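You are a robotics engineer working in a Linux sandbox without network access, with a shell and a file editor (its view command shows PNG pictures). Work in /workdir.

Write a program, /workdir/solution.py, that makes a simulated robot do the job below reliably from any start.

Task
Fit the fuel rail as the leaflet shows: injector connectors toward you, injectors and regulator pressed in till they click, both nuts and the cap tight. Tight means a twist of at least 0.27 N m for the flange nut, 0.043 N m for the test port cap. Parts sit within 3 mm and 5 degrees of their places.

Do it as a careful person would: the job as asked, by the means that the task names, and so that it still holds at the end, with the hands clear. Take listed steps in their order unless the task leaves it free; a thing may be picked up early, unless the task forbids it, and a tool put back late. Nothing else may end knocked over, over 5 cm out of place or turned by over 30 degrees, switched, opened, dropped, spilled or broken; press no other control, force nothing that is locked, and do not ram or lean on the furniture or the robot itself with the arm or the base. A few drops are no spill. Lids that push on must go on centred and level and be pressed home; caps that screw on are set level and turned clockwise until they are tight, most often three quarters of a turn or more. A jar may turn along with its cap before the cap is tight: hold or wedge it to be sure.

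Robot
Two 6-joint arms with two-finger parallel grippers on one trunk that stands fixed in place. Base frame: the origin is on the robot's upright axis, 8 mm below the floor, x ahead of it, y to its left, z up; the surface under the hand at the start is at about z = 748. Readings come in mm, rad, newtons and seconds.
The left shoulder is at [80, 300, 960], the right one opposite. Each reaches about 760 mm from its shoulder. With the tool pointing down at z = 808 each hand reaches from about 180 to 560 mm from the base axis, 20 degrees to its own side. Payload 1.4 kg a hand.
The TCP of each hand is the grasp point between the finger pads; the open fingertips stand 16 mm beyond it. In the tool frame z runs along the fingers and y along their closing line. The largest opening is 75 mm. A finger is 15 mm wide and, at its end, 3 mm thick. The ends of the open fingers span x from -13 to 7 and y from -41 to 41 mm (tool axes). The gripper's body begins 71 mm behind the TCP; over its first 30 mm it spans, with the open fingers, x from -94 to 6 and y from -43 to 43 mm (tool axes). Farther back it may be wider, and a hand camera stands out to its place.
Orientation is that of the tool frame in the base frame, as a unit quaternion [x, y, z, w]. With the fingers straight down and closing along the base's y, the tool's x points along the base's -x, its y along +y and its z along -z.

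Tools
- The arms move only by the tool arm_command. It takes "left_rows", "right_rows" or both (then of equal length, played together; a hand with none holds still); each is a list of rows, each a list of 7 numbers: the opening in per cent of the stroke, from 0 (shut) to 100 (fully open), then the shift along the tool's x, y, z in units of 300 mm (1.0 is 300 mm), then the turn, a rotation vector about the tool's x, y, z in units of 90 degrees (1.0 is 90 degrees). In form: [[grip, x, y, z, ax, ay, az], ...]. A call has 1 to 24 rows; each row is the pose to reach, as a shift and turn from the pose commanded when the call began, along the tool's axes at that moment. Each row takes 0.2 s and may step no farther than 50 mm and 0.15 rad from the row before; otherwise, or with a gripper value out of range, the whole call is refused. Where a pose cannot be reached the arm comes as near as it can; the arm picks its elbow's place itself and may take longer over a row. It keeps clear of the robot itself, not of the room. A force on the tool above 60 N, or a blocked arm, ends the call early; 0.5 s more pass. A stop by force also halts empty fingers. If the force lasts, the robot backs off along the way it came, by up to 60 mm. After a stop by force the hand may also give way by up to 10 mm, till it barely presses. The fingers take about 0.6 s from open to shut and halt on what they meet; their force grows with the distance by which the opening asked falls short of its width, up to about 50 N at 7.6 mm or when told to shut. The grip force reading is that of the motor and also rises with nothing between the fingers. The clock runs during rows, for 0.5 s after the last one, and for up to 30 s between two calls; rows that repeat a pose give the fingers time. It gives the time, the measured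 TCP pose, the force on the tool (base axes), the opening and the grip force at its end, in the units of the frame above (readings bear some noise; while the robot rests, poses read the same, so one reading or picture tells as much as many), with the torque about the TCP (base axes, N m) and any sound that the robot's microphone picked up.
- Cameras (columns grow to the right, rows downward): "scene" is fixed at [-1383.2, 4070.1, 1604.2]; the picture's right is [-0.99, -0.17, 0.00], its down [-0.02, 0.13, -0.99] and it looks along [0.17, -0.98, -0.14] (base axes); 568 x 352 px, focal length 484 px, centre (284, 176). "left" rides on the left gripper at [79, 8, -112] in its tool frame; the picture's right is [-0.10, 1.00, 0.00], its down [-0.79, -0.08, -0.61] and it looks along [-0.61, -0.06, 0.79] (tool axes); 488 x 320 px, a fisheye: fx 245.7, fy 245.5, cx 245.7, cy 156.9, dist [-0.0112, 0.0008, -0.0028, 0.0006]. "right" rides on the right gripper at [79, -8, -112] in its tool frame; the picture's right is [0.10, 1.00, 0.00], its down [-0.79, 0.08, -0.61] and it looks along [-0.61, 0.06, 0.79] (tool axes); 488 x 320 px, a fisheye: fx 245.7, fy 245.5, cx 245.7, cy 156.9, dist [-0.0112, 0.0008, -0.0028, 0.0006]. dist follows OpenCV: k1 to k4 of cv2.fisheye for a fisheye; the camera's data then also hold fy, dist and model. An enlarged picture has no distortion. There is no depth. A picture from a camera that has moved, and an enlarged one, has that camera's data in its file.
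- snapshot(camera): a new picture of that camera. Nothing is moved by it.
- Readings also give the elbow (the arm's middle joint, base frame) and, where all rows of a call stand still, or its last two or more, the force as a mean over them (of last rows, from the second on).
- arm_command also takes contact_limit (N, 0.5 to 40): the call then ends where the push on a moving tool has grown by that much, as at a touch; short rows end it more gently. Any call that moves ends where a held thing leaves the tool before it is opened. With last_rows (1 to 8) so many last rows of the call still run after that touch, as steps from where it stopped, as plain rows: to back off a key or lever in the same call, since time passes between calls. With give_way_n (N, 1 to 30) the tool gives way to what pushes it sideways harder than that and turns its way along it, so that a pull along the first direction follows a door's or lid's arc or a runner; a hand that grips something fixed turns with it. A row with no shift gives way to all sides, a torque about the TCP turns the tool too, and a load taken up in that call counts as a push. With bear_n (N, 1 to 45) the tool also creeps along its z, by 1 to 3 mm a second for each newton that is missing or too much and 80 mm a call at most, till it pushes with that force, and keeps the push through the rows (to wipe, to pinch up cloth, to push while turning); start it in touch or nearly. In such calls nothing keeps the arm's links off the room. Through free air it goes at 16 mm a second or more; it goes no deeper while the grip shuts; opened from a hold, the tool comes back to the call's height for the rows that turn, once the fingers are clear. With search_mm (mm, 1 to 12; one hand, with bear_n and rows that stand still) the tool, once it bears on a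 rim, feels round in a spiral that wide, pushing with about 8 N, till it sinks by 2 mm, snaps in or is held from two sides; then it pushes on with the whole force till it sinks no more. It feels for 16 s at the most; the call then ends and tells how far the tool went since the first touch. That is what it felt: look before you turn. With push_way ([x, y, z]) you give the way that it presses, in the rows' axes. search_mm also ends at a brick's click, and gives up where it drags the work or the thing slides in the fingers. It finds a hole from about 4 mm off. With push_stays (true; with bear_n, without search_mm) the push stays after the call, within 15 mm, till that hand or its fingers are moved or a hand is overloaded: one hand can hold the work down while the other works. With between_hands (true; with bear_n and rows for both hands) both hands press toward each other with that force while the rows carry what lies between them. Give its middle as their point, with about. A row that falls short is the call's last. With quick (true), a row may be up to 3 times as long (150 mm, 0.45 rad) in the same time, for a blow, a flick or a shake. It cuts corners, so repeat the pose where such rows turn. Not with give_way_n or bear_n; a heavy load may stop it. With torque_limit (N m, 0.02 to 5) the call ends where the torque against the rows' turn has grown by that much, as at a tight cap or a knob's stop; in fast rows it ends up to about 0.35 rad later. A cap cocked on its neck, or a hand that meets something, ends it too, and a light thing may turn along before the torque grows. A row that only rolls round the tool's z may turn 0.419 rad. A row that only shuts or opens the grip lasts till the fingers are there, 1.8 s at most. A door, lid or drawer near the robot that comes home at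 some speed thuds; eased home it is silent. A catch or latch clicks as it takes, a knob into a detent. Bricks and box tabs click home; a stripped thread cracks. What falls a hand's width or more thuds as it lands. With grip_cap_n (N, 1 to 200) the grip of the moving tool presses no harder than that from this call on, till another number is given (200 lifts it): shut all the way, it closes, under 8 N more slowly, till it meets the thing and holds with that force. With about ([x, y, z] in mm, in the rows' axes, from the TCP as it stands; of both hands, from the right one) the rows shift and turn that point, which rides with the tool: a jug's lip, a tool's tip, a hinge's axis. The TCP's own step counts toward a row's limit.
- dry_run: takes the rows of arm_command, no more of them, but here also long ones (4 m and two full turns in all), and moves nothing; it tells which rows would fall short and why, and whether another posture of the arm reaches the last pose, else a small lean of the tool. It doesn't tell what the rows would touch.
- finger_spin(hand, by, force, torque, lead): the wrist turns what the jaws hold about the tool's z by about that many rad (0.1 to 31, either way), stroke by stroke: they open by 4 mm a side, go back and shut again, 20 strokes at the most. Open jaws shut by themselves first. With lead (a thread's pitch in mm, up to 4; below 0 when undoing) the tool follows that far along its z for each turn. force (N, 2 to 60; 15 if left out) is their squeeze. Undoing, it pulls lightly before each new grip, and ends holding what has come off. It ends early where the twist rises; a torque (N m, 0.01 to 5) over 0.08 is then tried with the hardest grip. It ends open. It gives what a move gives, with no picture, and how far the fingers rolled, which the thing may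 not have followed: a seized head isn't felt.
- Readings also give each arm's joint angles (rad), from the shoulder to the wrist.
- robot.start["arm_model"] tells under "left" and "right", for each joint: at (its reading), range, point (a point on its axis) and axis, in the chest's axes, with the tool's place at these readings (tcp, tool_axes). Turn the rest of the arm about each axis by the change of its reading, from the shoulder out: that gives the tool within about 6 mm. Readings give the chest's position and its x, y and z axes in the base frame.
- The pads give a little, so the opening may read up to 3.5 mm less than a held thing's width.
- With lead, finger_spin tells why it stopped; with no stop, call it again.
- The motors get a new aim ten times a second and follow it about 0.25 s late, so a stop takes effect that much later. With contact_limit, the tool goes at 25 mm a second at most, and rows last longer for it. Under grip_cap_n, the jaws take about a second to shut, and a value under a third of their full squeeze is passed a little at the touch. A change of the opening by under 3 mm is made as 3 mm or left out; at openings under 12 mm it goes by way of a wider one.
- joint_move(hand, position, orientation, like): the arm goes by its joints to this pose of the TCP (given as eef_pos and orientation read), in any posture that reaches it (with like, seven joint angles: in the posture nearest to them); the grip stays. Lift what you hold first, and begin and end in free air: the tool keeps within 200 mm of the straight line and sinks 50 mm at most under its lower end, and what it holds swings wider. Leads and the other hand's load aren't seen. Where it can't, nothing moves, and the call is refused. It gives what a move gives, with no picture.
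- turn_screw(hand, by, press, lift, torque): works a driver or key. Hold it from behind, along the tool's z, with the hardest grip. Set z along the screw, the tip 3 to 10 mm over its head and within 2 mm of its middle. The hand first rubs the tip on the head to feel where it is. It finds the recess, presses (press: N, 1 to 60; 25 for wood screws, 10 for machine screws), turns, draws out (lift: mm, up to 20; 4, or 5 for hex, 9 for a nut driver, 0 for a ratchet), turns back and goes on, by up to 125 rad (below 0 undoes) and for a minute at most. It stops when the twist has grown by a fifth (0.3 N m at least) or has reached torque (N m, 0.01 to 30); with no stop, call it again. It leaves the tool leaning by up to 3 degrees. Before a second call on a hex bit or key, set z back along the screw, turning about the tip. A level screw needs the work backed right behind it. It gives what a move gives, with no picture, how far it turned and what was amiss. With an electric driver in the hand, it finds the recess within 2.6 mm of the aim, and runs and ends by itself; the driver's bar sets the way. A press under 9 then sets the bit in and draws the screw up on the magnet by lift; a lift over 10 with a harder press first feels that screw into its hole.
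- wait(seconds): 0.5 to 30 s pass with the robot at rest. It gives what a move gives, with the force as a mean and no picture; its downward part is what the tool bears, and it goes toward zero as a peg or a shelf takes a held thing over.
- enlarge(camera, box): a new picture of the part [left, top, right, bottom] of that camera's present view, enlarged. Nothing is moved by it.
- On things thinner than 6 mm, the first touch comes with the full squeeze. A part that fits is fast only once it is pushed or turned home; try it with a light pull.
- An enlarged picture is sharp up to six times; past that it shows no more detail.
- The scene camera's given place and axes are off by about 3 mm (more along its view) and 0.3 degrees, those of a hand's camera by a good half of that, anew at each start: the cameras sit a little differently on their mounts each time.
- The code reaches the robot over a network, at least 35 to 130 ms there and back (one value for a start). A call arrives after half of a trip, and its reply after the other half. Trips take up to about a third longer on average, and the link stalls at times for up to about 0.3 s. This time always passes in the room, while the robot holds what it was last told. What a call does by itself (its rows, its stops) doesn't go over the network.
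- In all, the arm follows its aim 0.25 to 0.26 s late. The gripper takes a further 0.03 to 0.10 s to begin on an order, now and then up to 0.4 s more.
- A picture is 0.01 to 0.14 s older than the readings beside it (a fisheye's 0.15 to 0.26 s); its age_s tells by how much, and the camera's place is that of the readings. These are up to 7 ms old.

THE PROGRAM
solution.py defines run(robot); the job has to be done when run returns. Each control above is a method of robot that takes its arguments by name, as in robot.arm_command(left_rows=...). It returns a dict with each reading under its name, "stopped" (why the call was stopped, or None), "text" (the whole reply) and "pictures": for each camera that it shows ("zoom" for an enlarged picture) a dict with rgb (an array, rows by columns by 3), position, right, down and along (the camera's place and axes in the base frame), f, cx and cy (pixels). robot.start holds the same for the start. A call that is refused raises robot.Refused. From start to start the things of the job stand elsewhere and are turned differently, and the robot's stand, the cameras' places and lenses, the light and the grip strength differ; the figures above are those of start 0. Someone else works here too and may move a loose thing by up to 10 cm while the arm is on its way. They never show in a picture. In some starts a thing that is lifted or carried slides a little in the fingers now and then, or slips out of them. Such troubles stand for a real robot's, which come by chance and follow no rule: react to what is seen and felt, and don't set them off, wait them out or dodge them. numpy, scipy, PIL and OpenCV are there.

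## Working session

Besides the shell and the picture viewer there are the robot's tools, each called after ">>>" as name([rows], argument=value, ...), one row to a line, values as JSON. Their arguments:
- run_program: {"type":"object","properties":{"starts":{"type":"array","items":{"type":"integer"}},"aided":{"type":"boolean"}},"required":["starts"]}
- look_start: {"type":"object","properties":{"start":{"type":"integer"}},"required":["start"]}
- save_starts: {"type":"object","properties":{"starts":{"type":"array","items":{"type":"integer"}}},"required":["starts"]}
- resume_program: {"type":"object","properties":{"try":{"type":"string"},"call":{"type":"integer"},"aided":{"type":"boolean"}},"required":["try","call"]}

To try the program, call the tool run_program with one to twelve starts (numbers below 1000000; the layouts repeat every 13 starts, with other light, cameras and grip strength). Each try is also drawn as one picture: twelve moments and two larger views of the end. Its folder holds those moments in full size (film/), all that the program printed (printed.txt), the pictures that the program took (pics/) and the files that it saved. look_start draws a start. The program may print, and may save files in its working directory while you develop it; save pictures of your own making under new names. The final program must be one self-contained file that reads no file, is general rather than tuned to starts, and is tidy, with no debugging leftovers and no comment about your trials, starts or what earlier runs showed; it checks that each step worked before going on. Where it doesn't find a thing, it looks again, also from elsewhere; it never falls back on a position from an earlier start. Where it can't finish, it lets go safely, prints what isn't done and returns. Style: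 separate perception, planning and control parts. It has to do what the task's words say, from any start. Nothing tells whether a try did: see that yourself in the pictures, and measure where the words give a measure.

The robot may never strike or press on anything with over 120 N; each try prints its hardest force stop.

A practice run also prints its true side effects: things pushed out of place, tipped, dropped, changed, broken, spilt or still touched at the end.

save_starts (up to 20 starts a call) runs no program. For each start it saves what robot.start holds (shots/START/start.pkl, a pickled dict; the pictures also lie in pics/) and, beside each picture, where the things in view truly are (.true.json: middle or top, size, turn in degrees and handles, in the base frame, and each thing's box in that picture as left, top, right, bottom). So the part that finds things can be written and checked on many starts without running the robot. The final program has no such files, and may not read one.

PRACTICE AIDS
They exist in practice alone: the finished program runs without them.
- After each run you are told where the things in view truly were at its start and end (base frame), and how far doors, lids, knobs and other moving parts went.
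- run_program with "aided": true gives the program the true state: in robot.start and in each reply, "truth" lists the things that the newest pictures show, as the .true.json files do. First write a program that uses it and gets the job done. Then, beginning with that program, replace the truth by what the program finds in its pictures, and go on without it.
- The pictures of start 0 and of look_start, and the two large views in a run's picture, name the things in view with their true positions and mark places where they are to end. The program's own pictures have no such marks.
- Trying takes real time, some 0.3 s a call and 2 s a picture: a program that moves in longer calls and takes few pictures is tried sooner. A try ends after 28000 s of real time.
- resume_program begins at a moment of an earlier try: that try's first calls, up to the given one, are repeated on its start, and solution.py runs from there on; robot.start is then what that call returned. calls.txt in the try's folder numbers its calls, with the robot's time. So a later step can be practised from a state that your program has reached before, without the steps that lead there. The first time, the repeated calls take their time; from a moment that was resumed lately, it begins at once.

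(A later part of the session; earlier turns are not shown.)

```bash
cd /workdir && wc -c src/k_handling.py && head -c 29000 src/k_handling.py
```

```text
21233 src/k_handling.py
SQUEEZE = {'seal': 200, 'injector': 200, 'spacer': 35, 'rail': 200, 'nut': 35, 'cap': 12, 'regulator': 200}
SEAL_PINCH, MOST_SAG = 1.5, 66.0
LEADS, THREAD_LENGTHS = {'nut': 1.25, 'cap': 0.8}, {'nut': 8.8, 'cap': 2.4}
NUT_TWIST = 0.27
RUNNING_SQUEEZE = {'nut': 8, 'cap': 14}    # on the cap, the pads then slip at about three times the twist asked for


class Load:
    """A part in a hand: its pose in the tool frame, its width there, and whether it cannot swivel."""

    def __init__(self, part, frame, width, firm):
        self.part, self.frame, self.width, self.firm = part, frame, width, firm

    @property
    def middle(self):
        return self.part.at(self.frame).middle


class Observer(Station):
    """Measures things in close pictures."""

    @staticmethod
    def outline(thing):
        """Points that frame a thing for an enlarged picture."""
        balls = thing.balls()
        return (balls[:, None, :3] + balls[:, None, 3:] * np.vstack([np.eye(3), -np.eye(3)])).reshape(-1, 3)

    def see(self, thing, pictures, focus, doubt, least=0.3):
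        """The pose of a thing, held or not, in close pictures; None if it doesn't show there."""
        guess, others = thing, self.world.solids(thing)
        for arm in self.arms.values():
            if arm.load and arm.load.part is thing:
                guess, others = arm.held, others + [arm.hand]
            elif arm.load:
                others = self.world.solids(thing, arm.load.part) + [arm.hand, arm.held]
        fit = measure(guess, pictures, focus, doubt, others)
        dbg('   see', 'held' if guess is not thing else '', thing.kind, 'm %.2f n %d' % (fit.match, fit.count), carry(fit.thing.frame @ inverse(guess.frame), focus) - focus, difference(fit.thing.frame, guess.frame)[3:] / DEG)  #dev
        for picture in pictures: note('measure', picture=picture, thing=guess, fit=fit.thing, others=others, focus=focus, doubt=doubt, match=fit.match, held=guess is not thing)  #dev
        return fit.thing.frame if fit.match > least and fit.count > 20 else None

    def register(self, arm, thing, pictures, focus, doubt):
        """Corrects where the arm and its pictures are believed to be, from a known thing in them.

        Returns the pose of the thing as it is seen to be turned about the focus.
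        """
        frame = self.see(thing, pictures, focus, doubt)
        if frame is None:
            raise Setback(f'the {thing.kind} is not where it was')
        shift = focus - carry(frame @ inverse(thing.frame), focus)
        arm.model.local = arm.model.local + shift
        for picture in pictures:
            picture.repose(thing.frame @ inverse(frame) @ picture.camera)
        return shifted(frame, shift)

    def check_load(self, arm, pictures, shift, turn_deg, spin_deg):
        """Finds how the part sits in the hand."""
        part = arm.load.part
        doubt = spread((shift, 0.25, shift), (turn_deg / 3, turn_deg, turn_deg / 3), axes_of(arm.tool))
        doubt += spread(0, (0, 0, spin_deg * (part.kind in ('injector', 'nut'))), axes_of(arm.held.frame))
        if part.kind == 'seal' and len(pictures) == 1:
            doubt = spread((shift, shift, 0.1), 0.5, axes_of(pictures[0].camera))
        frame = self.see(part, pictures, carry(arm.tool, PAD_MIDDLE), doubt)
        if frame is None:
            raise Setback(f'the {part.kind} is not in the hand as it was taken')
        arm.load.frame = inverse(arm.tool) @ frame

    def review(self, arm, part, host, doubt):
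        """Measures, against its host, how a part sits that the arm has just let go of."""
        pictures = [arm.look(np.vstack([self.outline(part), part.place + ring_points(18, [-18, 0], 6)]), 5)]
        self.register(arm, host, pictures, part.place, spread(0.8, 0.25))
        frame = self.see(part, pictures, part.place, doubt)
        if frame is None:
            raise Setback(f'the {part.kind} is not where it was put')
        part.frame = frame

    def relocate(self, part):
        """Makes sure that a part is where it is believed to be, or else finds out where it has got to."""
        top = self.outline(part)[:, 2].max() + 2
        with suppress(Setback):
            arm = self.view(part.middle * [1, 1, 0] + ring_points(0.2 * part.size.max(), [top], 6), (220, 280, 340))
            frame = self.see(part, [arm.look(self.outline(part), 12)], part.middle, spread(4, 4), 0.6)
            if frame is not None:
                part.frame = shifted(frame, part.middle - part.at(frame).middle)
                return
        self.world.things.remove(part)
        found = part.kind != 'rail' and self.inspect(part.kind, part.middle)
        if found:
            self.world.things.append(found)
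        else:
            self.seek(part.kind, part.middle)

    def mouths(self, arm, berth):
        """The points at which the load will meet its host."""
        if arm.load.part.kind == 'rail':
            return self.world.manifold.point([(STUD_X, y, STUD_TOP) for y in STUD_Y])
        return berth.mouth[None]

    def post_viewers(self, arm, berth):
        """The arms whose cameras see the load over its berth; the free one is brought to look from aside."""
        mouths, viewers = self.mouths(arm, berth), []
        for viewer in (arm, self.other(arm)):
            try:
                if viewer is not arm:
                    points = np.vstack([mouth + ring_points(15, (1, 9), 5) for mouth in mouths])
                    self.view(points, (230, 300, 380, 470), [arm.camera], 0.4 * len(mouths), [viewer])
                self.register(viewer, berth.host, [viewer.look(mouths, 85)], berth.mouth, spread(2.5, 0.3))
                viewers.append(viewer)
            except Setback as setback:
                dbg('  no view', viewer.side, setback)  #dev
                continue
        return viewers

    def sight(self, arm, berth, viewers):
        """Finds where the load is against the mouth of its berth."""
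        mouths, seen = self.mouths(arm, berth), []
        scenes = [np.vstack([self.outline(arm.held), berth.mouth + ring_points(20, [-20, 0], 6)])]
        scenes += [mouth + ring_points(30, [-45, 5], 6) for mouth in mouths if len(mouths) > 1]
        for viewer in viewers:
            pictures = [viewer.look(scene, 4) for scene in scenes[:1 if viewer is arm else None]]
            try:
                self.register(viewer, berth.host, pictures, berth.mouth, spread(0.6, 0.2))
            except Setback:
                continue
            seen += pictures
        if not seen:
            raise Setback(f'the place of the {arm.load.part.kind} is not to be seen')
        self.check_load(arm, seen, 1.5, 3, 2)
        dbg('  sight', arm.held.place - berth.mouth, truly(arm.robot, arm.load.part.kind, arm.held.middle))  #dev


class Handler(Observer):
    """Takes parts up and sets them down, guided by the hands' cameras."""

    def go_to(self, arm, tool, opening=FULL_OPENING):
        q, margin = arm.model.solve(shifted(tool, arm.model.local))
        if margin < 0.02:
            raise Setback(f'the {arm.side} arm cannot reach there')
        self.go(arm, q, opening)

    @staticmethod
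    def home_in(arm, goal, point=ORIGIN, tolerance=1.2):
        for _ in range(3):
            arm.glide(goal, point=point)
            if length(arm.shortfall(point)) < tolerance:
                break

    def plan(self, part, seat, arm=None):
        """The first hop of the best way for a part, which the arm may be holding, to its seat."""
        held = arm and (arm.side, inverse(arm.load.frame), arm.load.width, arm.load.firm)
        cost, hops = Relay(self.world, {side: arm.model for side, arm in self.arms.items()}, part, seat, held).plan()
        dbg(' plan', part.kind, '%.2f' % cost, desc(part, hops))  #dev
        if not hops:
            raise Setback(f'there is no way to bring the {part.kind} to its place')
        return hops[0]

    def grasp(self, part, hop):
        arm, grip, width, opening = self.arms[hop.side], hop.take_grip, hop.width, hop.take_opening

        def goal(back):
            return opened(part.frame @ grip, (opening - width) / 2) @ pose(-back * Z)

        upright = axis_of(part.frame)[2] > 0.99 and part.kind != 'injector'
        turn = (0.3, 0.3, 6 if part.kind == 'nut' else 1) if upright else (2, 2, 3)
        self.go_to(arm, part.frame @ grip @ pose(-BACK_OFF * Z), opening)
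        for back, slack in ((16, 4), (0, 1)):
            pinch = carry(part.frame @ grip, PAD_MIDDLE)
            part.frame = self.register(arm, part, [arm.look(self.outline(part), 2 + 2 * slack)], pinch, spread(slack, turn))
            self.home_in(arm, goal(back), tolerance=1.3 + back)
        dbg('  at grip', arm.shortfall(), arm.force)  #dev
        arm.relax()
        rows = arm.line(arm.tool @ inverse(goal(0)) @ part.frame @ grip, 3)
        shut = width - SEAL_PINCH if part.kind == 'seal' else 0
        arm.play(np.vstack([rows, rows[-1], rows[-1]]), np.r_[np.linspace(opening, width + 2, len(rows) + 1)[1:-1], [shut] * 3],
                 free=False, grip_cap_n=SQUEEZE[part.kind])
        if arm.width > width:
            arm.grip(shut)
        dbg('  gripped', arm.width, round(width, 1), arm.shortfall(), arm.force)  #dev
        if not -5 < arm.width - width < 3 + 2 * (part.kind == 'nut'):
            raise Setback(f'the {part.kind} is not between the fingers')
        across = (inverse(arm.tool) @ part.frame @ grip)[1, 3]
        arm.load = Load(part, pose(-across * Y) @ inverse(arm.tool) @ part.frame, width, hop.firm)
        return arm

    def twist(self, arm, berth):
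        """Turns the load where it stands to its pose in the berth; False if the hand has no room for that."""
        for _ in range(3):
            self.check_load(arm, [arm.look(self.outline(arm.held))], 1.5, 3, 6)
            goal = self.aim(arm, pose(arm.held.place, axes_of(berth.frame)))
            if length(difference(goal, arm.tool)[3:]) < 1.2 * DEG:
                break
            arm.relax()
            try:
                rows = arm.line(goal, 25, place_of(arm.load.frame))
            except Setback:
                return False
            if Router(self.world, arm.model, self.bystanders(arm), hand_balls(arm.width)).gaps(rows).min() < 1:
                return False
            arm.play(np.vstack([rows, rows[-1]]), free=False)
            dbg('  twisted', len(rows), difference(arm.held.frame, berth.frame) * U6)  #dev
        return True

    def lift(self, arm, hop, seat):
        """Lifts the load; returns the hop, or another one if the part has shifted in the fingers."""
        arm.glide(shifted(arm.tool, 25 * Z), pace=5)
        self.check_load(arm, [arm.look(self.outline(arm.held))], 1.5, 3, 5)
        strayed = difference(inverse(arm.load.frame), hop.take_grip)
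        if length(strayed[:3]) > 4 or length(strayed[3:]) > 8 * DEG:
            return self.plan(arm.load.part, seat, arm)
        return hop

    def deliver(self, part, seat):
        """Moves a part, by as many hops as it takes, until it is held in the mouth of its seat."""
        for _ in range(8):
            arm = next((arm for arm in self.arms.values() if arm.load), None)
            hop = self.plan(part, seat, arm)
            if not arm:
                arm = self.grasp(part, hop)
                if not (hop.berth.holds(part) and self.twist(arm, hop.berth)):
                    hop = self.lift(arm, hop, seat)
                    self.set_down(arm, hop)
            else:
                self.set_down(arm, hop)
            if hop.berth is seat:
                return arm, hop
            self.lower(arm, hop.berth, -1.5)
            self.let_go(arm, hop.put_opening)
            if not hop.berth.host:
                part.frame = self.world.rested(part).frame
        raise Setback(f'the {part.kind} cannot be taken as its place needs it')

    @staticmethod
    def aim(arm, goal, like=None):
        """The tool pose that has the load at the goal; a round part is turned about as in the like pose."""
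        if arm.load.part.kind in ROUND:
            held = axes_of((arm.intended_tool if like is None else like) @ arm.load.frame)
            goal = pose(place_of(goal), swing(held[:, 2], axis_of(goal)) @ held)
        return goal @ inverse(arm.load.frame)

    def set_down(self, arm, hop):
        berth = hop.berth
        self.go_to(arm, shifted(self.aim(arm, berth.frame, berth.frame @ hop.put_grip), (berth.depth + HOVER) * Z))
        if berth.host:
            self.enter(arm, berth)
        else:
            arm.glide(self.aim(arm, shifted(berth.frame, 5 * Z)))

    def enter(self, arm, berth):
        """Brings the load, from above, some way into the mouth of a berth."""
        def move(height, pace):
            arm.glide(self.aim(arm, shifted(berth.frame, (berth.depth + height) * Z + aside)), None, pace,
                      place_of(arm.load.frame), height > 0)
            dbg('  at', height, arm.held.place - berth.mouth, difference(arm.tool, self.aim(arm, berth.frame))[3:] / DEG, arm.force)  #dev
            return (berth.mouth - arm.held.place)[2]

        def astray():
            tips = carry(inverse(arm.tool), self.mouths(arm, berth))
            miss = carry(arm.tool, tips) - carry(self.aim(arm, berth.frame), tips)
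            return length(miss[:, :2]).max() > 1.5 or axis_of(arm.held.frame)[2] < np.cos(1.5 * DEG)

        inside, aside = 0 if arm.load.part.kind in THREADED else min(7.0, berth.depth + 1), ORIGIN
        viewers = self.post_viewers(arm, berth)
        move(6, 8)
        for aside in np.vstack([ORIGIN, ORIGIN, ORIGIN, ring_points(1.3, [0], 4)]):
            self.sight(arm, berth, viewers)
            if astray():
                move(4, 5)
            if move(-3.5, 3) > min(1.5, inside - 3) and (inside < 5 or move(-inside, 3) > inside - 3.5):
                return
            arm.glide(shifted(arm.tool, 5 * Z), pace=4)
        raise Setback(f'the {arm.load.part.kind} does not go in')

    @staticmethod
    def lower(arm, berth, height):
        """Goes straight down until the load is at that height over its pose in the berth, or rests."""
        arm.glide(shifted(arm.tool, (place_of(berth.frame) - arm.held.place + height)[2] * Z), pace=4, free=False)
        dbg('  lowered', arm.held.place - place_of(berth.frame), arm.force)  #dev

    @staticmethod
    def bear_down(arm, point, forces):
        """Pushes down by a point of the tool, harder and harder, until a snap is heard; tells whether it was."""
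        heard = 'snap' in arm.text
        for force in np.unique(np.minimum(forces, MOST_SAG / arm.kinematics.sag(arm.q))):
            if not heard:
                arm.push(-force * Z, point)
                heard = 'snap' in arm.text
                dbg('  press %.0f' % force, difference(arm.tool @ pose(point), arm.intended_tool @ pose(point)) * U6, arm.force, arm.width)  #dev
        arm.push(ORIGIN, point)
        return heard or 'snap' in arm.text

    def press(self, arm, seat, forces):
        """Pushes the load down to its seat; tells whether it snapped."""
        self.lower(arm, seat, 0)
        return self.bear_down(arm, np.array(PAD_MIDDLE), forces)

    def tamp(self, part, spot, opening, forces):
        """Presses on a spot of a part with the fingertips; returns the arm."""
        options = [(*press_stance(self.world, arm.model, arm.q, spot, opening, self.world.without(part)), arm)
                   for arm in self.arms.values()]
        cost, tool, tip, arm = min(options, key=lambda option: option[0])
        if not np.isfinite(cost):
            raise Setback(f'no hand can press on the {part.kind}')
        dbg(' tamp', arm.side, cost, tip, arm.kinematics.sag(arm.model.solve(tool)[0]))  #dev
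        self.go_to(arm, shifted(tool, 8 * Z) @ pose(-18 * Z), opening)
        self.register(arm, self.world.manifold, [arm.look(spot[None], 85)], spot, spread(2.5, 0.3))
        self.home_in(arm, shifted(tool, 7 * Z), tip, 2)
        arm.glide(tool, pace=3, free=False)
        self.bear_down(arm, tip, forces)
        arm.glide(shifted(tool, 6 * Z) @ pose(-25 * Z))
        return arm

    def let_go(self, arm, opening):
        self.park(self.other(arm))
        arm.load.part.frame = arm.held.frame
        gap, arm.load = (opening - arm.load.width) / 2, None
        arm.relax()
        rows = np.vstack([arm.intended, arm.line(opened(arm.tool, gap), 2)])
        arm.play(np.vstack([rows, rows[-1]]), np.r_[np.linspace(arm.width + 4, opening, len(rows)), opening], free=False)
        self.retreat(arm)

    @staticmethod
    def retreat(arm):
        """Draws an open hand back along its fingers, as far as the arm can."""
        for back in (BACK_OFF, 25, 12):
            with suppress(Setback):
                return arm.glide(arm.tool @ pose(-back * Z))


class Fastener(Handler):
    """Screws parts on with the fingers, stroke by stroke, with the hand swinging round the thread."""

    def swing(self, arm, crank, part, start, end, pace=45.0):
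        """Turns the part clockwise; returns the twist (N m) that the arm feels about the thread at the end."""
        rows = arm.rows(crank.tools(part.place, np.linspace(start, end, 17), LEADS[part.kind] * part.scale), pace)
        try:
            arm.play(np.vstack([rows, rows[-1]]), free=False)
        except Setback:
            if arm.width > 5:
                raise
        return arm.torque[2] + np.cross(place_of(arm.tool) - part.place, arm.force)[2] / 1000

    def start_thread(self, part, seat):
        """Sets a part level on its thread and gives it a first turn."""
        arm, hop = self.deliver(part, seat)
        self.park(self.other(arm))
        part.frame = frame = shifted(seat.frame, THREAD_LENGTHS[part.kind] * part.scale * Z)
        crank = Crank(self.world, arm.model, part, seat, shifted(self.aim(arm, frame), -part.place))
        arm.glide(crank.tools(part.place), pace=3, free=False)
        self.swing(arm, crank, part, 0, crank.span, 30)
        self.let_go(arm, hop.put_opening)
        part.frame = frame

    def tighten(self, arm, crank, part, idle):
        """One stroke with the hardest grip, in short steps; True once the twist is well over what is asked for."""
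        angle, twists = 0.0, [0.0, 0.0]
        while angle < crank.span and min(twists[-2:]) < 1.5 * NUT_TWIST and arm.width > 5:
            step = min(np.interp(twists[-1], (0.1, 1.5 * NUT_TWIST), (20, 4)) * DEG, crank.span - angle)
            twists.append(self.swing(arm, crank, part, angle, angle + step, 25) - idle)
            angle += step
        dbg('  twists', np.array(twists[2:]), 'idle %.2f' % idle, arm.width)  #dev
        return min(twists[-2:]) >= 1.5 * NUT_TWIST

    def run_down(self, arm, crank, part, seat):
        """Makes strokes until a nut is felt to be tight, or a cap no longer sinks under the slipping fingers."""
        lead = LEADS[part.kind] * part.scale
        per_turn = int(np.ceil(2 * np.pi / crank.span - 0.01))
        heights, idles = [], [0.1]
        for _ in range(12 * per_turn):
            heights.append((part.place - place_of(seat.frame))[2])
            stalled = len(heights) > per_turn and heights[-1 - per_turn] - heights[-1] < 0.3 * lead
            if stalled and heights[-1] > 2.5:
                break
            if stalled and part.kind == 'cap':
                return
            firm = part.kind == 'nut' and (heights[-1] < 1.3 or stalled)
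            self.home_in(arm, crank.tools(part.place), np.array(PAD_TIP))
            arm.shut(200 if firm else RUNNING_SQUEEZE[part.kind], crank.opening - 10)
            if not firm:
                idles.append(self.swing(arm, crank, part, 0, crank.span))
            elif self.tighten(arm, crank, part, np.median(idles)):
                return
            dbg('  stroke h %.2f T %.2f' % (heights[-1], idles[-1]), arm.width, arm.shortfall(), truly(arm.robot, part.kind, part.at(seat.frame).middle))  #dev
            arm.relax()
            turned = -difference(arm.tool, crank.tools(part.place))[5]
            rows = arm.rows(crank.tools(part.place, np.linspace(turned, 0, 17)), 48)
            arm.play(np.vstack([arm.intended, arm.intended, rows, rows[-1]]), crank.opening)
            self.review(arm, part, seat.host, spread((0.05, 0.05, 0.8), (0.1, 0.1, 30)))
        raise Setback(f'the {part.kind} does not run down its thread')

    def screw_on(self, part, seat):
        if not seat.holds(part):
            self.start_thread(part, seat)
        crank, arm = max(((Crank(self.world, arm.model, part, seat), arm) for arm in self.arms.values()),
                         key=lambda option: option[0].merit)
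        dbg(' crank', arm.side, crank.span / DEG, angle_between(axis_of(crank.grip), -Z) / DEG)  #dev
        if not crank.span:
            raise Setback(f'no hand can turn the {part.kind}')
        self.go_to(arm, crank.tools(part.place) @ pose(-BACK_OFF / 2 * Z), crank.opening)
        self.register(arm, seat.host, [arm.look(seat.mouth[None], 85)], seat.mouth, spread(2.5, 0.3))
        self.review(arm, part, seat.host, spread((0.3, 0.3, 1.5), (0.1, 0.1, 30)))
        self.run_down(arm, crank, part, seat)
        arm.relax()
        arm.play([arm.intended] * 3, crank.opening)
        self.retreat(arm)
        return arm
```

```bash
cd /workdir && tail -c +29001 src/k_handling.py; cat src/l_job.py
```

```text
DEPTHS = {'seal': BOSS_TOP - SEAL_FLOOR, 'injector': NOZZLE, 'spacer': STUD_TOP - POST_TOP,
          'rail': STUD_TOP - RAIL_SEAT - TAB_LOW, 'nut': STUD_TOP - RAIL_SEAT - TAB_TOP,
          'cap': PORT_TOP - PORT_FOOT, 'regulator': SPIGOT}
PUSHES = (14, 20, 27, 35, 44)
CLICKING = ('injector', 'regulator')
SHIFT_LIMIT, TURN_LIMIT = 3.0, 5 * DEG
MOST_ATTEMPTS = 8


class Job(Fastener):
    """The steps of the leaflet."""

    def __init__(self, robot):
        super().__init__(robot)
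        self.fitted, self.clicked = [], set()

    def seats(self, kind):
        """The seats of that kind, the one farthest from the arms first."""
        manifold = self.world.manifold
        host = self.world.of_kind('rail')[0] if kind in ('cap', 'regulator') else manifold
        seats = [Berth(pose(place, axes_of(manifold.frame)), 0.0, host, DEPTHS[kind] * manifold.scale)
                 for place in manifold.point(SEATS[kind])]
        return sorted(seats, key=lambda seat: -min(length(seat.mouth - arm.kinematics.base) for arm in self.arms.values()))

    def free_seats(self, kind):
        return [seat for seat in self.seats(kind) if not any(part.kind == kind and seat.holds(part) for part in self.fitted)]

    def level(self, part, top, radius, forces):
        """Presses down the high side of a part that sits aslant."""
        lean = axis_of(part.frame) * [1, 1, 0]
        if part.kind == 'rail':
            lean = dot(lean, axis_of(part.frame, 1)) * axis_of(part.frame, 1)
        return self.tamp(part, part.point(top * Z) - radius * part.scale * unit(lean), 0, forces)

    def fit_seal(self, part, seat):
        if not seat.holds(part):
            arm, hop = self.deliver(part, Berth(shifted(seat.frame, 2 * Z), 0.0, seat.host, seat.depth - 2))
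            self.let_go(arm, hop.put_opening)
        elif angle_between(axis_of(part.frame), Z) > 2 * DEG:
            return self.level(part, SEAL_HEIGHT, 9.5, [24])
        return self.tamp(part, part.at(seat.frame).point(SEAL_HEIGHT * Z), 15 * part.scale, [20])

    def fit_injector(self, part, seat):
        arm, hop = self.deliver(part, seat)
        if hop.firm and self.press(arm, seat, PUSHES[:3 if part in self.clicked else None]):
            self.clicked.add(part)
        if hop.firm and part not in self.clicked:
            raise Setback(f'the {part.kind} has not clicked')
        self.let_go(arm, hop.put_opening)
        return arm

    def fit_spacer(self, part, seat):
        arm, hop = self.deliver(part, seat)
        self.lower(arm, seat, 2)
        self.let_go(arm, hop.put_opening)
        return arm

    def fit_rail(self, part, seat):
        if seat.holds(part):
            return self.level(part, BAR_TOP, PITCH, PUSHES[2:])
        arm, hop = self.deliver(part, seat)
        self.press(arm, seat, PUSHES[:4])
        self.let_go(arm, hop.put_opening)
        return arm

    def judge(self, arm, part, seat, strictness):
        """Counts a part as fitted if it is seen within that share of the limits."""
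        part.frame = seat.frame
        self.review(arm, part, seat.host, spread(1, (0.4, 1, 0.2) if part.kind == 'rail' else 4))
        miss = difference(part.frame, seat.frame)
        turn = angle_between(axis_of(part.frame), Z) if part.kind in ROUND else length(miss[3:])
        shift = length(miss[:3]) + (part.kind == 'rail') * PITCH * abs(axis_of(part.frame, 1)[2])
        dbg('RESULT', '%.1f mm %.1f deg' % (shift, turn / DEG), truly(arm.robot, part.kind, part.at(seat.frame).middle, self.world))  #dev
        if max(shift / SHIFT_LIMIT, turn / TURN_LIMIT / strictness) < 1 and (part in self.clicked or part.kind not in CLICKING):
            part.frame = seat.frame
            self.fitted.append(part)

    def fit(self, part, seat, strictness):
        step = {'seal': self.fit_seal, 'injector': self.fit_injector, 'spacer': self.fit_spacer, 'rail': self.fit_rail,
                'nut': self.screw_on, 'cap': self.screw_on, 'regulator': self.fit_injector}[part.kind]
        self.judge(step(part, seat), part, seat, strictness)

    def recover(self, part):
        """After a setback: frees the hands, or lifts a part that is still held, and looks for the part anew."""
        for arm in self.arms.values():
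            if arm.load and arm.width > arm.load.width - 6:
                arm.glide(shifted(arm.tool, 22 * Z))
                return
            if arm.load:
                fall = self.world.ground(arm.held.middle[None])[0] - arm.held.middle + part.size.min() / 2 * Z
                part.frame, arm.load = shifted(arm.held.frame, fall * (fall[2] < -part.size.max() / 2)), None
            if self.router(arm, arm.width).gaps(arm.q) < 10:
                arm.relax()
                arm.play([arm.intended] * 3, min(arm.width + 12, FULL_OPENING), free=False)
                self.retreat(arm)
        self.relocate(part)

    def fit_all(self, kind):
        """Fills the seats of one kind; False if that fails in spite of several attempts at one seat."""
        attempts = 0
        while self.free_seats(kind) and attempts < MOST_ATTEMPTS:
            seats = self.free_seats(kind)
            parts = ([arm.load.part for arm in self.arms.values() if arm.load]
                     or [part for part in self.world.of_kind(kind) if part not in self.fitted] or self.seek(kind))
            if not parts:
                return False
            part, seat = min(((part, seat) for part in parts for seat in seats),
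                             key=lambda pair: (not pair[1].holds(pair[0]), seats.index(pair[1]), pair[0].place[0]))
            try:
                self.fit(part, seat, 0.55 if attempts < 3 else 1.0)
            except Setback as setback:
                dbg('SETBACK', setback)  #dev
                with suppress(Setback):
                    self.recover(part)
            attempts = 0 if part in self.fitted else attempts + 1
        return not self.free_seats(kind)

    def look_round(self):
        for arm in self.arms.values():
            arm.travel([self.parking(arm)])
        for arm in self.arms.values():
            self.calibrate(arm)
        self.survey()

    def wind_up(self):
        """Puts back what a hand still holds, and takes both hands clear."""
        for arm in self.arms.values():
            if arm.load:
                berth = Berth(arm.load.part.frame)
                with suppress(Setback):
                    self.set_down(arm, self.plan(arm.load.part, berth, arm))
                with suppress(Setback):
                    self.lower(arm, berth, 0)
                    self.let_go(arm, arm.width + 12)
        for arm in self.arms.values():
            with suppress(Setback):
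                self.park(arm)

    def undone(self):
        counts = {kind: len(seats) - sum(part.kind == kind for part in self.fitted) for kind, seats in SEATS.items()}
        return [f'{count} {kind}' for kind, count in counts.items() if count]


def run(robot):
    job = Job(robot)
    try:
        job.look_round()
        all(job.fit_all(kind) for kind in SEATS)
    except Setback as setback:
        print('Stopped:', setback)
    job.wind_up()
    print('Not fitted: ' + ', '.join(job.undone()) if job.undone() else 'The fuel rail is fitted.')
```

```bash
cd /workdir && sed -n '130,162p' src/b_shape.py; cat dev/x6.py dev/wrap.py dev/build.py dev/sim.py dev/feas.py dev/par.sh dev/sum.sh dev/d.sh dev/ed.py
```

```text
    @cached_property
    def bounds(self):
        """Low and high corner of each box and rod of the bulk."""
        extents = [np.abs(box[6:].reshape(3, 3)) @ box[3:6] for box in self.boxes]
        extents += [rod[7] * np.abs(rod[3:6]) + rod[6] * np.sqrt(1 - rod[3:6] ** 2) for rod in self.rods]
        middles = np.vstack([self.boxes[:, :3], self.rods[:, :3]])
        return middles - extents, middles + extents

    @cached_property
    def middle(self):
        return (self.bounds[0].min(axis=0) + self.bounds[1].max(axis=0)) / 2

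    @cached_property
    def size(self):
        return self.bounds[1].max(axis=0) - self.bounds[0].min(axis=0)

    @cached_property
    def balls(self):
        """Rows of centre and radius that stand for the bulk while it is carried."""
        rows = []
        for low, high in zip(*self.bounds):
            radius = max(np.min(high - low) / 2, 3.0)
            steps = [np.linspace(a + radius, b - radius, int(np.ceil((b - a) / (1.6 * radius))))
                     if b - a > 2.4 * radius else [(a + b) / 2] for a, b in zip(low, high)]
            rows += [(x, y, z, 1.1 * radius) for x in steps[0] for y in steps[1] for z in steps[2]]
        return np.array(rows)

    def distance(self, points, horizon):
        """Signed distance from points to the bulk; horizon stands for all that is farther."""
        nearest = np.full(len(points), float(horizon))
        rows = np.flatnonzero((np.abs(points - self.middle) < self.size / 2 + horizon).all(axis=1))
        if not len(rows):

def experiment(robot, S):
    def mark(label):
        a = min(S.arms.values(), key=lambda a: bool(a.load)); a.grip(a.asked); checkpoint(S, label)
    if S is None:
        S = Job(robot); S.look_round(); mark('surveyed')
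    S.__dict__.setdefault('clicked', set())
    for kind in KINDS:
        if not S.free_seats(kind): continue
        ok = S.fit_all(kind); mark(kind)
        if not ok: break
    S.wind_up(); print('UNDONE', S.undone())
    if S.fitted:
        a = S.view(S.world.manifold.point(LANDMARKS) + 90 * Z, (340, 420)); a.look(S.world.manifold.point(LANDMARKS) + 60 * Z, 30); S.park(a)
KINDS = list(SEATS)


# ---- development wrapper ----
import pickle, io, time, traceback, base64, zlib
np.set_printoptions(precision=2, suppress=True, linewidth=170)
U6 = np.array([1, 1, 1, 57.3, 57.3, 57.3])
_print = print
LOG, NOTES, CALLS = [], [], [0]
def dbg(*a):
    with open('dbg.txt', 'a') as f: _print(f'[{CALLS[0]}]', *a, file=f)
def print(*a):
    dbg(*a); _print(*a)
def _slim(r):
    o = {k: v for k, v in r.items() if k not in ('pictures',)}
    if r.get('pictures'): o['pictures'] = {k: {a: b for a, b in v.items() if a != 'rgb'} for k, v in r['pictures'].items()}
    return o
TRUE_NAMES={'seal':'injector seal','rail':'fuel rail','spacer':'rail spacer','injector':'green injector','nut':'flange nut','regulator':'pressure regulator','cap':'test port cap'}
def truly(robot, kind, near, world=None):
    T = [t for t in robot.truth or [] if t['name'].startswith(TRUE_NAMES[kind])]
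    if not T: return None
    t = min(T, key=lambda t: length(np.subtract(t['centre'], near))); off = ORIGIN; yaw = 0
    if world and robot.manifold:
        M = world.manifold; yaw = heading(axis_of(M.frame, 0)) / DEG
        off = np.r_[robot.manifold['centre'][:2], robot.manifold['foot_top_z'][0]] - M.point((32.55, 0, 0))
    return '%s true-believed %s yaw %.0f tilt %s' % (kind, np.subtract(t['centre'], near) - off, t['yaw'] - yaw, t['tilt'])
def desc(part,hops):
    o=[]; f=part.frame
    for h in hops:
        a,b=f@h.take_grip,h.berth.frame@h.put_grip; f=h.berth.frame
        ti=lambda T:'%d/%d'%(angle_between(axis_of(T),-Z)/DEG,np.arcsin(abs(T[2,1]))/DEG)
        o.append(f"{h.side[0].upper()}"+(f"w{h.width/part.scale:.0f}@%d,%d"%tuple(carry(h.take_grip,PAD_TIP)[[0,2]]/part.scale) if part.kind in('injector','regulator') else '')+f"({ti(a)}>{ti(b)})"+('' if h is hops[-1] else 'boss' if h.berth.fee<0 else ('up' if f[2,2]>.9 else 'ly')+'%d,%d'%tuple(f[:2,3])))
    return ' '.join(o)
class Recorder:
    def __init__(s, robot):
        s.robot, s.start, s.Refused, s.truth = robot, robot.start, robot.Refused, robot.start.get('truth')
        s.manifold = None
        LOG.append(dict(call=CALLS[0], name='start', reply=_slim(robot.start)))
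    def __getattr__(s, name):
        def call(**kw):
            t = time.time()
            r = getattr(s.robot, name)(**kw)
            CALLS[0] += 1
            if r.get('truth'): s.truth = r['truth']; s.manifold = ([t for t in s.truth if 'manifold' in t['name']] + [s.manifold])[0]
            for v in r.get('pictures', {}).values(): v['call'] = CALLS[0]
            LOG.append(dict(call=CALLS[0], name=name, kw=kw, reply=_slim(r), wall=time.time() - t))
            x = [l for l in r['text'].split('\n') if l and not re.match(r'(t:|left_|right_|chest|left joints|right joints|stops so far)', l)]
            if name not in ('snapshot', 'enlarge') and (x or r.get('stopped')): dbg('TEXT', r.get('stopped'), x)
            return r
        return call
class _P(pickle.Pickler):
    def persistent_id(s, o):
        if isinstance(o, Recorder) or type(o).__name__ == 'Recorder': return 'robot'
        if isinstance(o, type) and globals().get(o.__name__) is o: return 'c:' + o.__name__
        if isinstance(o, Shape):
            for k, v in SHAPES.items():
                if v is o: return 's:' + k
        if isinstance(o, np.ndarray) and o.dtype == np.uint8 and o.size > 20000: return 'z:%d,%d' % o.shape[:2]
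class _U(pickle.Unpickler):
    robot = None
    def persistent_load(s, k):
        if k == 'robot': return s.robot
        if k[0] == 'z': return np.zeros((*map(int, k[2:].split(',')), 3), np.uint8)
        return globals()[k[2:]] if k[0] == 'c' else SHAPES[k[2:]]
def dumps(o):
    b = io.BytesIO(); _P(b).dump(o); return b.getvalue()
def loads(b, robot=None):
    u = _U(io.BytesIO(b)); u.robot = robot; return u.load()
def note(tag, **kw):
    NOTES.append(dumps(dict(tag=tag, call=CALLS[0], **kw)))
def checkpoint(job, label=''):
    open(f'state_{CALLS[0]}.pkl', 'wb').write(dumps(job)); dbg('CHECKPOINT', CALLS[0], label, 'cpu %.0f' % time.process_time())
_pic_init = Picture.__init__
def _pic(s, data, camera, hand):
    _pic_init(s, data, camera, hand); s.call = data.get('call')
Picture.__init__ = _pic
Picture.__getstate__ = lambda s: {k: ({} if k in ('_smooth', '_fields') else v) for k, v in s.__dict__.items() if k != 'unhidden'}
STATES = []
_run = run
def run(robot):
    t = time.time()
    def misfit(st):
        job = loads(zlib.decompress(base64.b64decode(st[1]))); d = 0
        for k, a in job.arms.items():
            if k + '_eef_pos' in robot.start: q = a.q.copy(); a._read(robot.start); d += np.abs(a.q - q).sum()
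            if k in robot.start.get('pictures', {}): d += abs(robot.start['pictures'][k]['cx'] - a.lens['cx']) * ('dist' in robot.start['pictures'][k])
        return d
    STATE = min(STATES, key=misfit) if STATES else None
    if STATE: CALLS[0] = STATE[0]
    rec = Recorder(robot)
    try:
        if 'experiment' in globals(): experiment(rec, loads(zlib.decompress(base64.b64decode(STATE[1])), rec) if STATE else None)
        else: _run(rec)
    except Exception:
        dbg('\n'.join(l for l in traceback.format_exc().splitlines() if not set(l) <= set(' ~^'))[-900:]); _print('CRASH', traceback.format_exc().splitlines()[-1][:150])
    dbg('wall %.0f cpu %.0f calls wall %.0f' % (time.time() - t, time.process_time(), sum(e.get('wall', 0) for e in LOG)))
    pickle.dump((LOG, NOTES), open('log.pkl', 'wb'))
"""build.py [final] [exp=dev/x.py] [state=RUN:CALL,RUN:CALL...]"""
import sys,glob,re,base64,zlib,pickle
a=dict((x.split('=')+[1])[:2] for x in sys.argv[1:])
parts=[open(f).read().strip('\n') for f in sorted(glob.glob('/workdir/src/[a-z]_*.py'))]
s='\n\n\n'.join(parts)+'\n'
if 'final' in a:
    s=''.join(l for l in s.splitlines(True) if not l.rstrip().endswith('#dev'))
else:
    if '\ndef run(' not in s: s+='def run(robot): pass\n'
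    s+=open('/workdir/dev/wrap.py').read()
    if 'exp' in a: s+=''.join(open(f).read() for f in a['exp'].split(','))
    for st in a.get('state','').split(',') if 'state' in a else []:
        r,c=st.split(':'); f=glob.glob(f'/workdir/runs/{r}*/state_{c}.pkl')[0]; b=open(f,'rb').read()
        s+=f'\nSTATES.append(({c},{base64.b64encode(zlib.compress(b))!r}))\n'
compile(s,'solution.py','exec'); open('/workdir/solution.py','w').write(s); print(len(s.splitlines()),'lines')
"""planning-level dry run: sim.py N... (worlds) or RUN:CALL ; K=kinds, V=1 verbose"""
exec(open('/workdir/dev/vt.py').read())
exec(open('/workdir/dev/fake.py').read())
V=os.environ.get('V'); OUT=[]
def dbg(*a):
    if V: print(*a)
    if a[0] in('SETBACK','  no view') and (t:='!'+' '.join(map(str,a[1:]))) not in OUT: OUT.append(t)
    if a[0]==' crank' and a[2]<100: OUT.append('span%d'%a[2])
    if a[0]==' plan' and 4<float(a[2])<99: OUT.append(a[2]+':'+a[3].split(' ')[0])
def note(*a,**k): pass
def truly(*a): return None
def measure(thing,*a): return Fit(thing,None,1.,100)
_g=Handler.grasp
def grasp(s,part,hop):
    s.arms[hop.side].robot.floor=hop.width-1.5; return _g(s,part,hop)
Handler.grasp=grasp
_r=Fake.reply
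def reply(s):
    for k in s.width: s.width[k]=max(s.width[k],s.floor) if s.width[k]<1 else s.width[k]
    return dict(_r(s),text='snap snap snap snap')
Fake.reply=reply; Fake.floor=0
_rv=Observer.review
def review(s,arm,part,host,doubt):
    _rv(s,arm,part,host,doubt)
    if part.kind in THREADED: part.frame=shifted(part.frame,-Z*min(3,part.place[2]-s.world.manifold.point(SEATS[part.kind])[0,2]))
Observer.review=review
_t=Fastener.tighten
Fastener.tighten=lambda s,a,c,p,i:_t(s,a,c,p,-1)
Station.seek=lambda *a:[]
Station.inspect=lambda s,kind,spot:None
def study(n):
    S=Run(n.split(':')[0]).state(int(n.split(':')[1])) if ':' in n else loads(open(f'/workdir/dev/world{n}.pkl','rb').read())
    S.__class__=Job; S.__dict__.setdefault('fitted',[]); S.clicked=set(); W=S.world; t=time.time()
    for a in S.arms.values():
        a.__dict__.pop('preload',0); a.load=None; a.model.local=ORIGIN; a.reading=a.q=S.parking(a); a.column=None; a._lose_command(); a.PLAY=np.zeros(6); a.width=a.asked=75.
    F=Fake(S.arms)
    if ':' not in n:
        for p in W.of_kind('injector','regulator'): p.frame=W.rested(p).frame
    for kind in SEATS:
        if kind in os.environ.get('K',kind): S.fit_all(kind)
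        if OUT: print(n,kind,' '.join(OUT)); OUT.clear()
        for a in S.arms.values():
            if a.load: a.load=None; a.reading=a.q=S.parking(a); a.column=None; a._lose_command(); F.cmd[a.side]=a.command
        seats=S.free_seats(kind); W.things=[p for p in W.things if p.kind!=kind or p in S.fitted]
        for seat in seats: p=make(kind,seat.frame,W.scale); W.things.append(p); S.fitted.append(p)
    print(n,'%.0fs'%(time.time()-t),F.calls,'calls')
for n in sys.argv[1:]:
    if ':' in n or os.path.exists(f'/workdir/dev/world{n}.pkl'): study(n)
exec(open('/workdir/dev/vt.py').read())
DEPTH={'seal':5,'injector':NOZZLE,'spacer':STUD_TOP-POST_TOP,'rail':16.4,'nut':13.2,'cap':9,'regulator':SPIGOT}
def study(n):
    S=loads(open(f'/workdir/dev/world{n}.pkl','rb').read()); W=S.world; M=W.manifold; models={k:a.model for k,a in S.arms.items()}; t=time.time()
    for p in W.of_kind('injector','regulator'): p.frame=W.rested(p).frame
    far=lambda b:-min(length((b.mouth-m.kinematics.base)[:2]) for m in models.values())
    for kind in SEATS:
        seats=[Berth(pose(M.point(p)+2*Z*(kind=='seal'),axes_of(M.frame)),0,M,DEPTH[kind]*M.scale) for p in SEATS[kind]]
        parts=sorted(W.of_kind(kind),key=lambda p:p.place[0]); out=[]
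        for seat,part in zip(sorted(seats,key=far),parts):
            if kind in os.environ.get('K',kind):
                c,h=Relay(W,models,part,seat).plan()
                if c>1.8: out.append(f'{c:.1f} '+desc(part,h)+('' if h else str(M.local(part.middle).astype(int))))
            part.frame=seat.frame
        if out: print(n,kind,' | '.join(out))
    print(n,'%.0fs'%(time.time()-t))
for n in sys.argv[1:]:
    if int(n)<12: study(n)
export OMP_NUM_THREADS=1 OPENBLAS_NUM_THREADS=1
(python3 $1 0 1 2 3 4 5 6 > /tmp/a.txt 2>&1 & python3 $1 7 8 9 10 11 12 > /tmp/b.txt 2>&1; wait); cat /tmp/a.txt /tmp/b.txt
# sum.sh RUN : setbacks and checkpoints of each start
for d in runs/$1*; do echo "== ${d#runs/}: $(grep CHECKPOINT $d/dbg.txt | awk '{printf "%s %s, ",$4,$3}')"; grep -E "SETBACK|missing \['|Error|TEXT.*(thud|leant|crack|meet)" $d/dbg.txt | sed -E 's/SETBACK (the )?//; s/; the commanded.*//; s/ arm was stopped: stopped in row [0-9]+ \((left|right) hand\)//; s/there is no way to bring the ([a-z]+).*/noway \1/' | cut -c1-90 | awk '{k=$0; sub(/^[^ ]* /,"",k); if(k==p){n++}else{if(n)printf " x%d",n+1; printf "%s%s",(NR>1?"; ":"  "),$0; n=0}; p=k} END{if(n)printf " x%d",n+1; if(NR)print ""}'; done
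# d.sh RUN_START from to : compact log
awk -v a=$2 -v b=$3 '{c=substr($1,2)+0} c>=a&&c<=b' runs/$1/dbg.txt | grep -v "^\[[0-9]*\] TEXT stopped" | sed -E 's/ +/ /g; s/\[ /[/g; s/ \]/]/g; s/m 0\./m ./; s/([0-9]\.[0-9])[0-9]+([] ])/\1\2/g; s/true-believed/tb/' | cut -c1-${W:-150}
import re
def sub(f,a,b,n=1):
    f='/workdir/'+f; s=open(f).read(); assert a in s,(f,a); open(f,'w').write(s.replace(a,b,n))
def between(f,a,b,new):
    f='/workdir/'+f; s=open(f).read(); i=s.index(a); j=s.index(b,i+1) if b else len(s); open(f,'w').write(s[:i]+new+s[j:])
```

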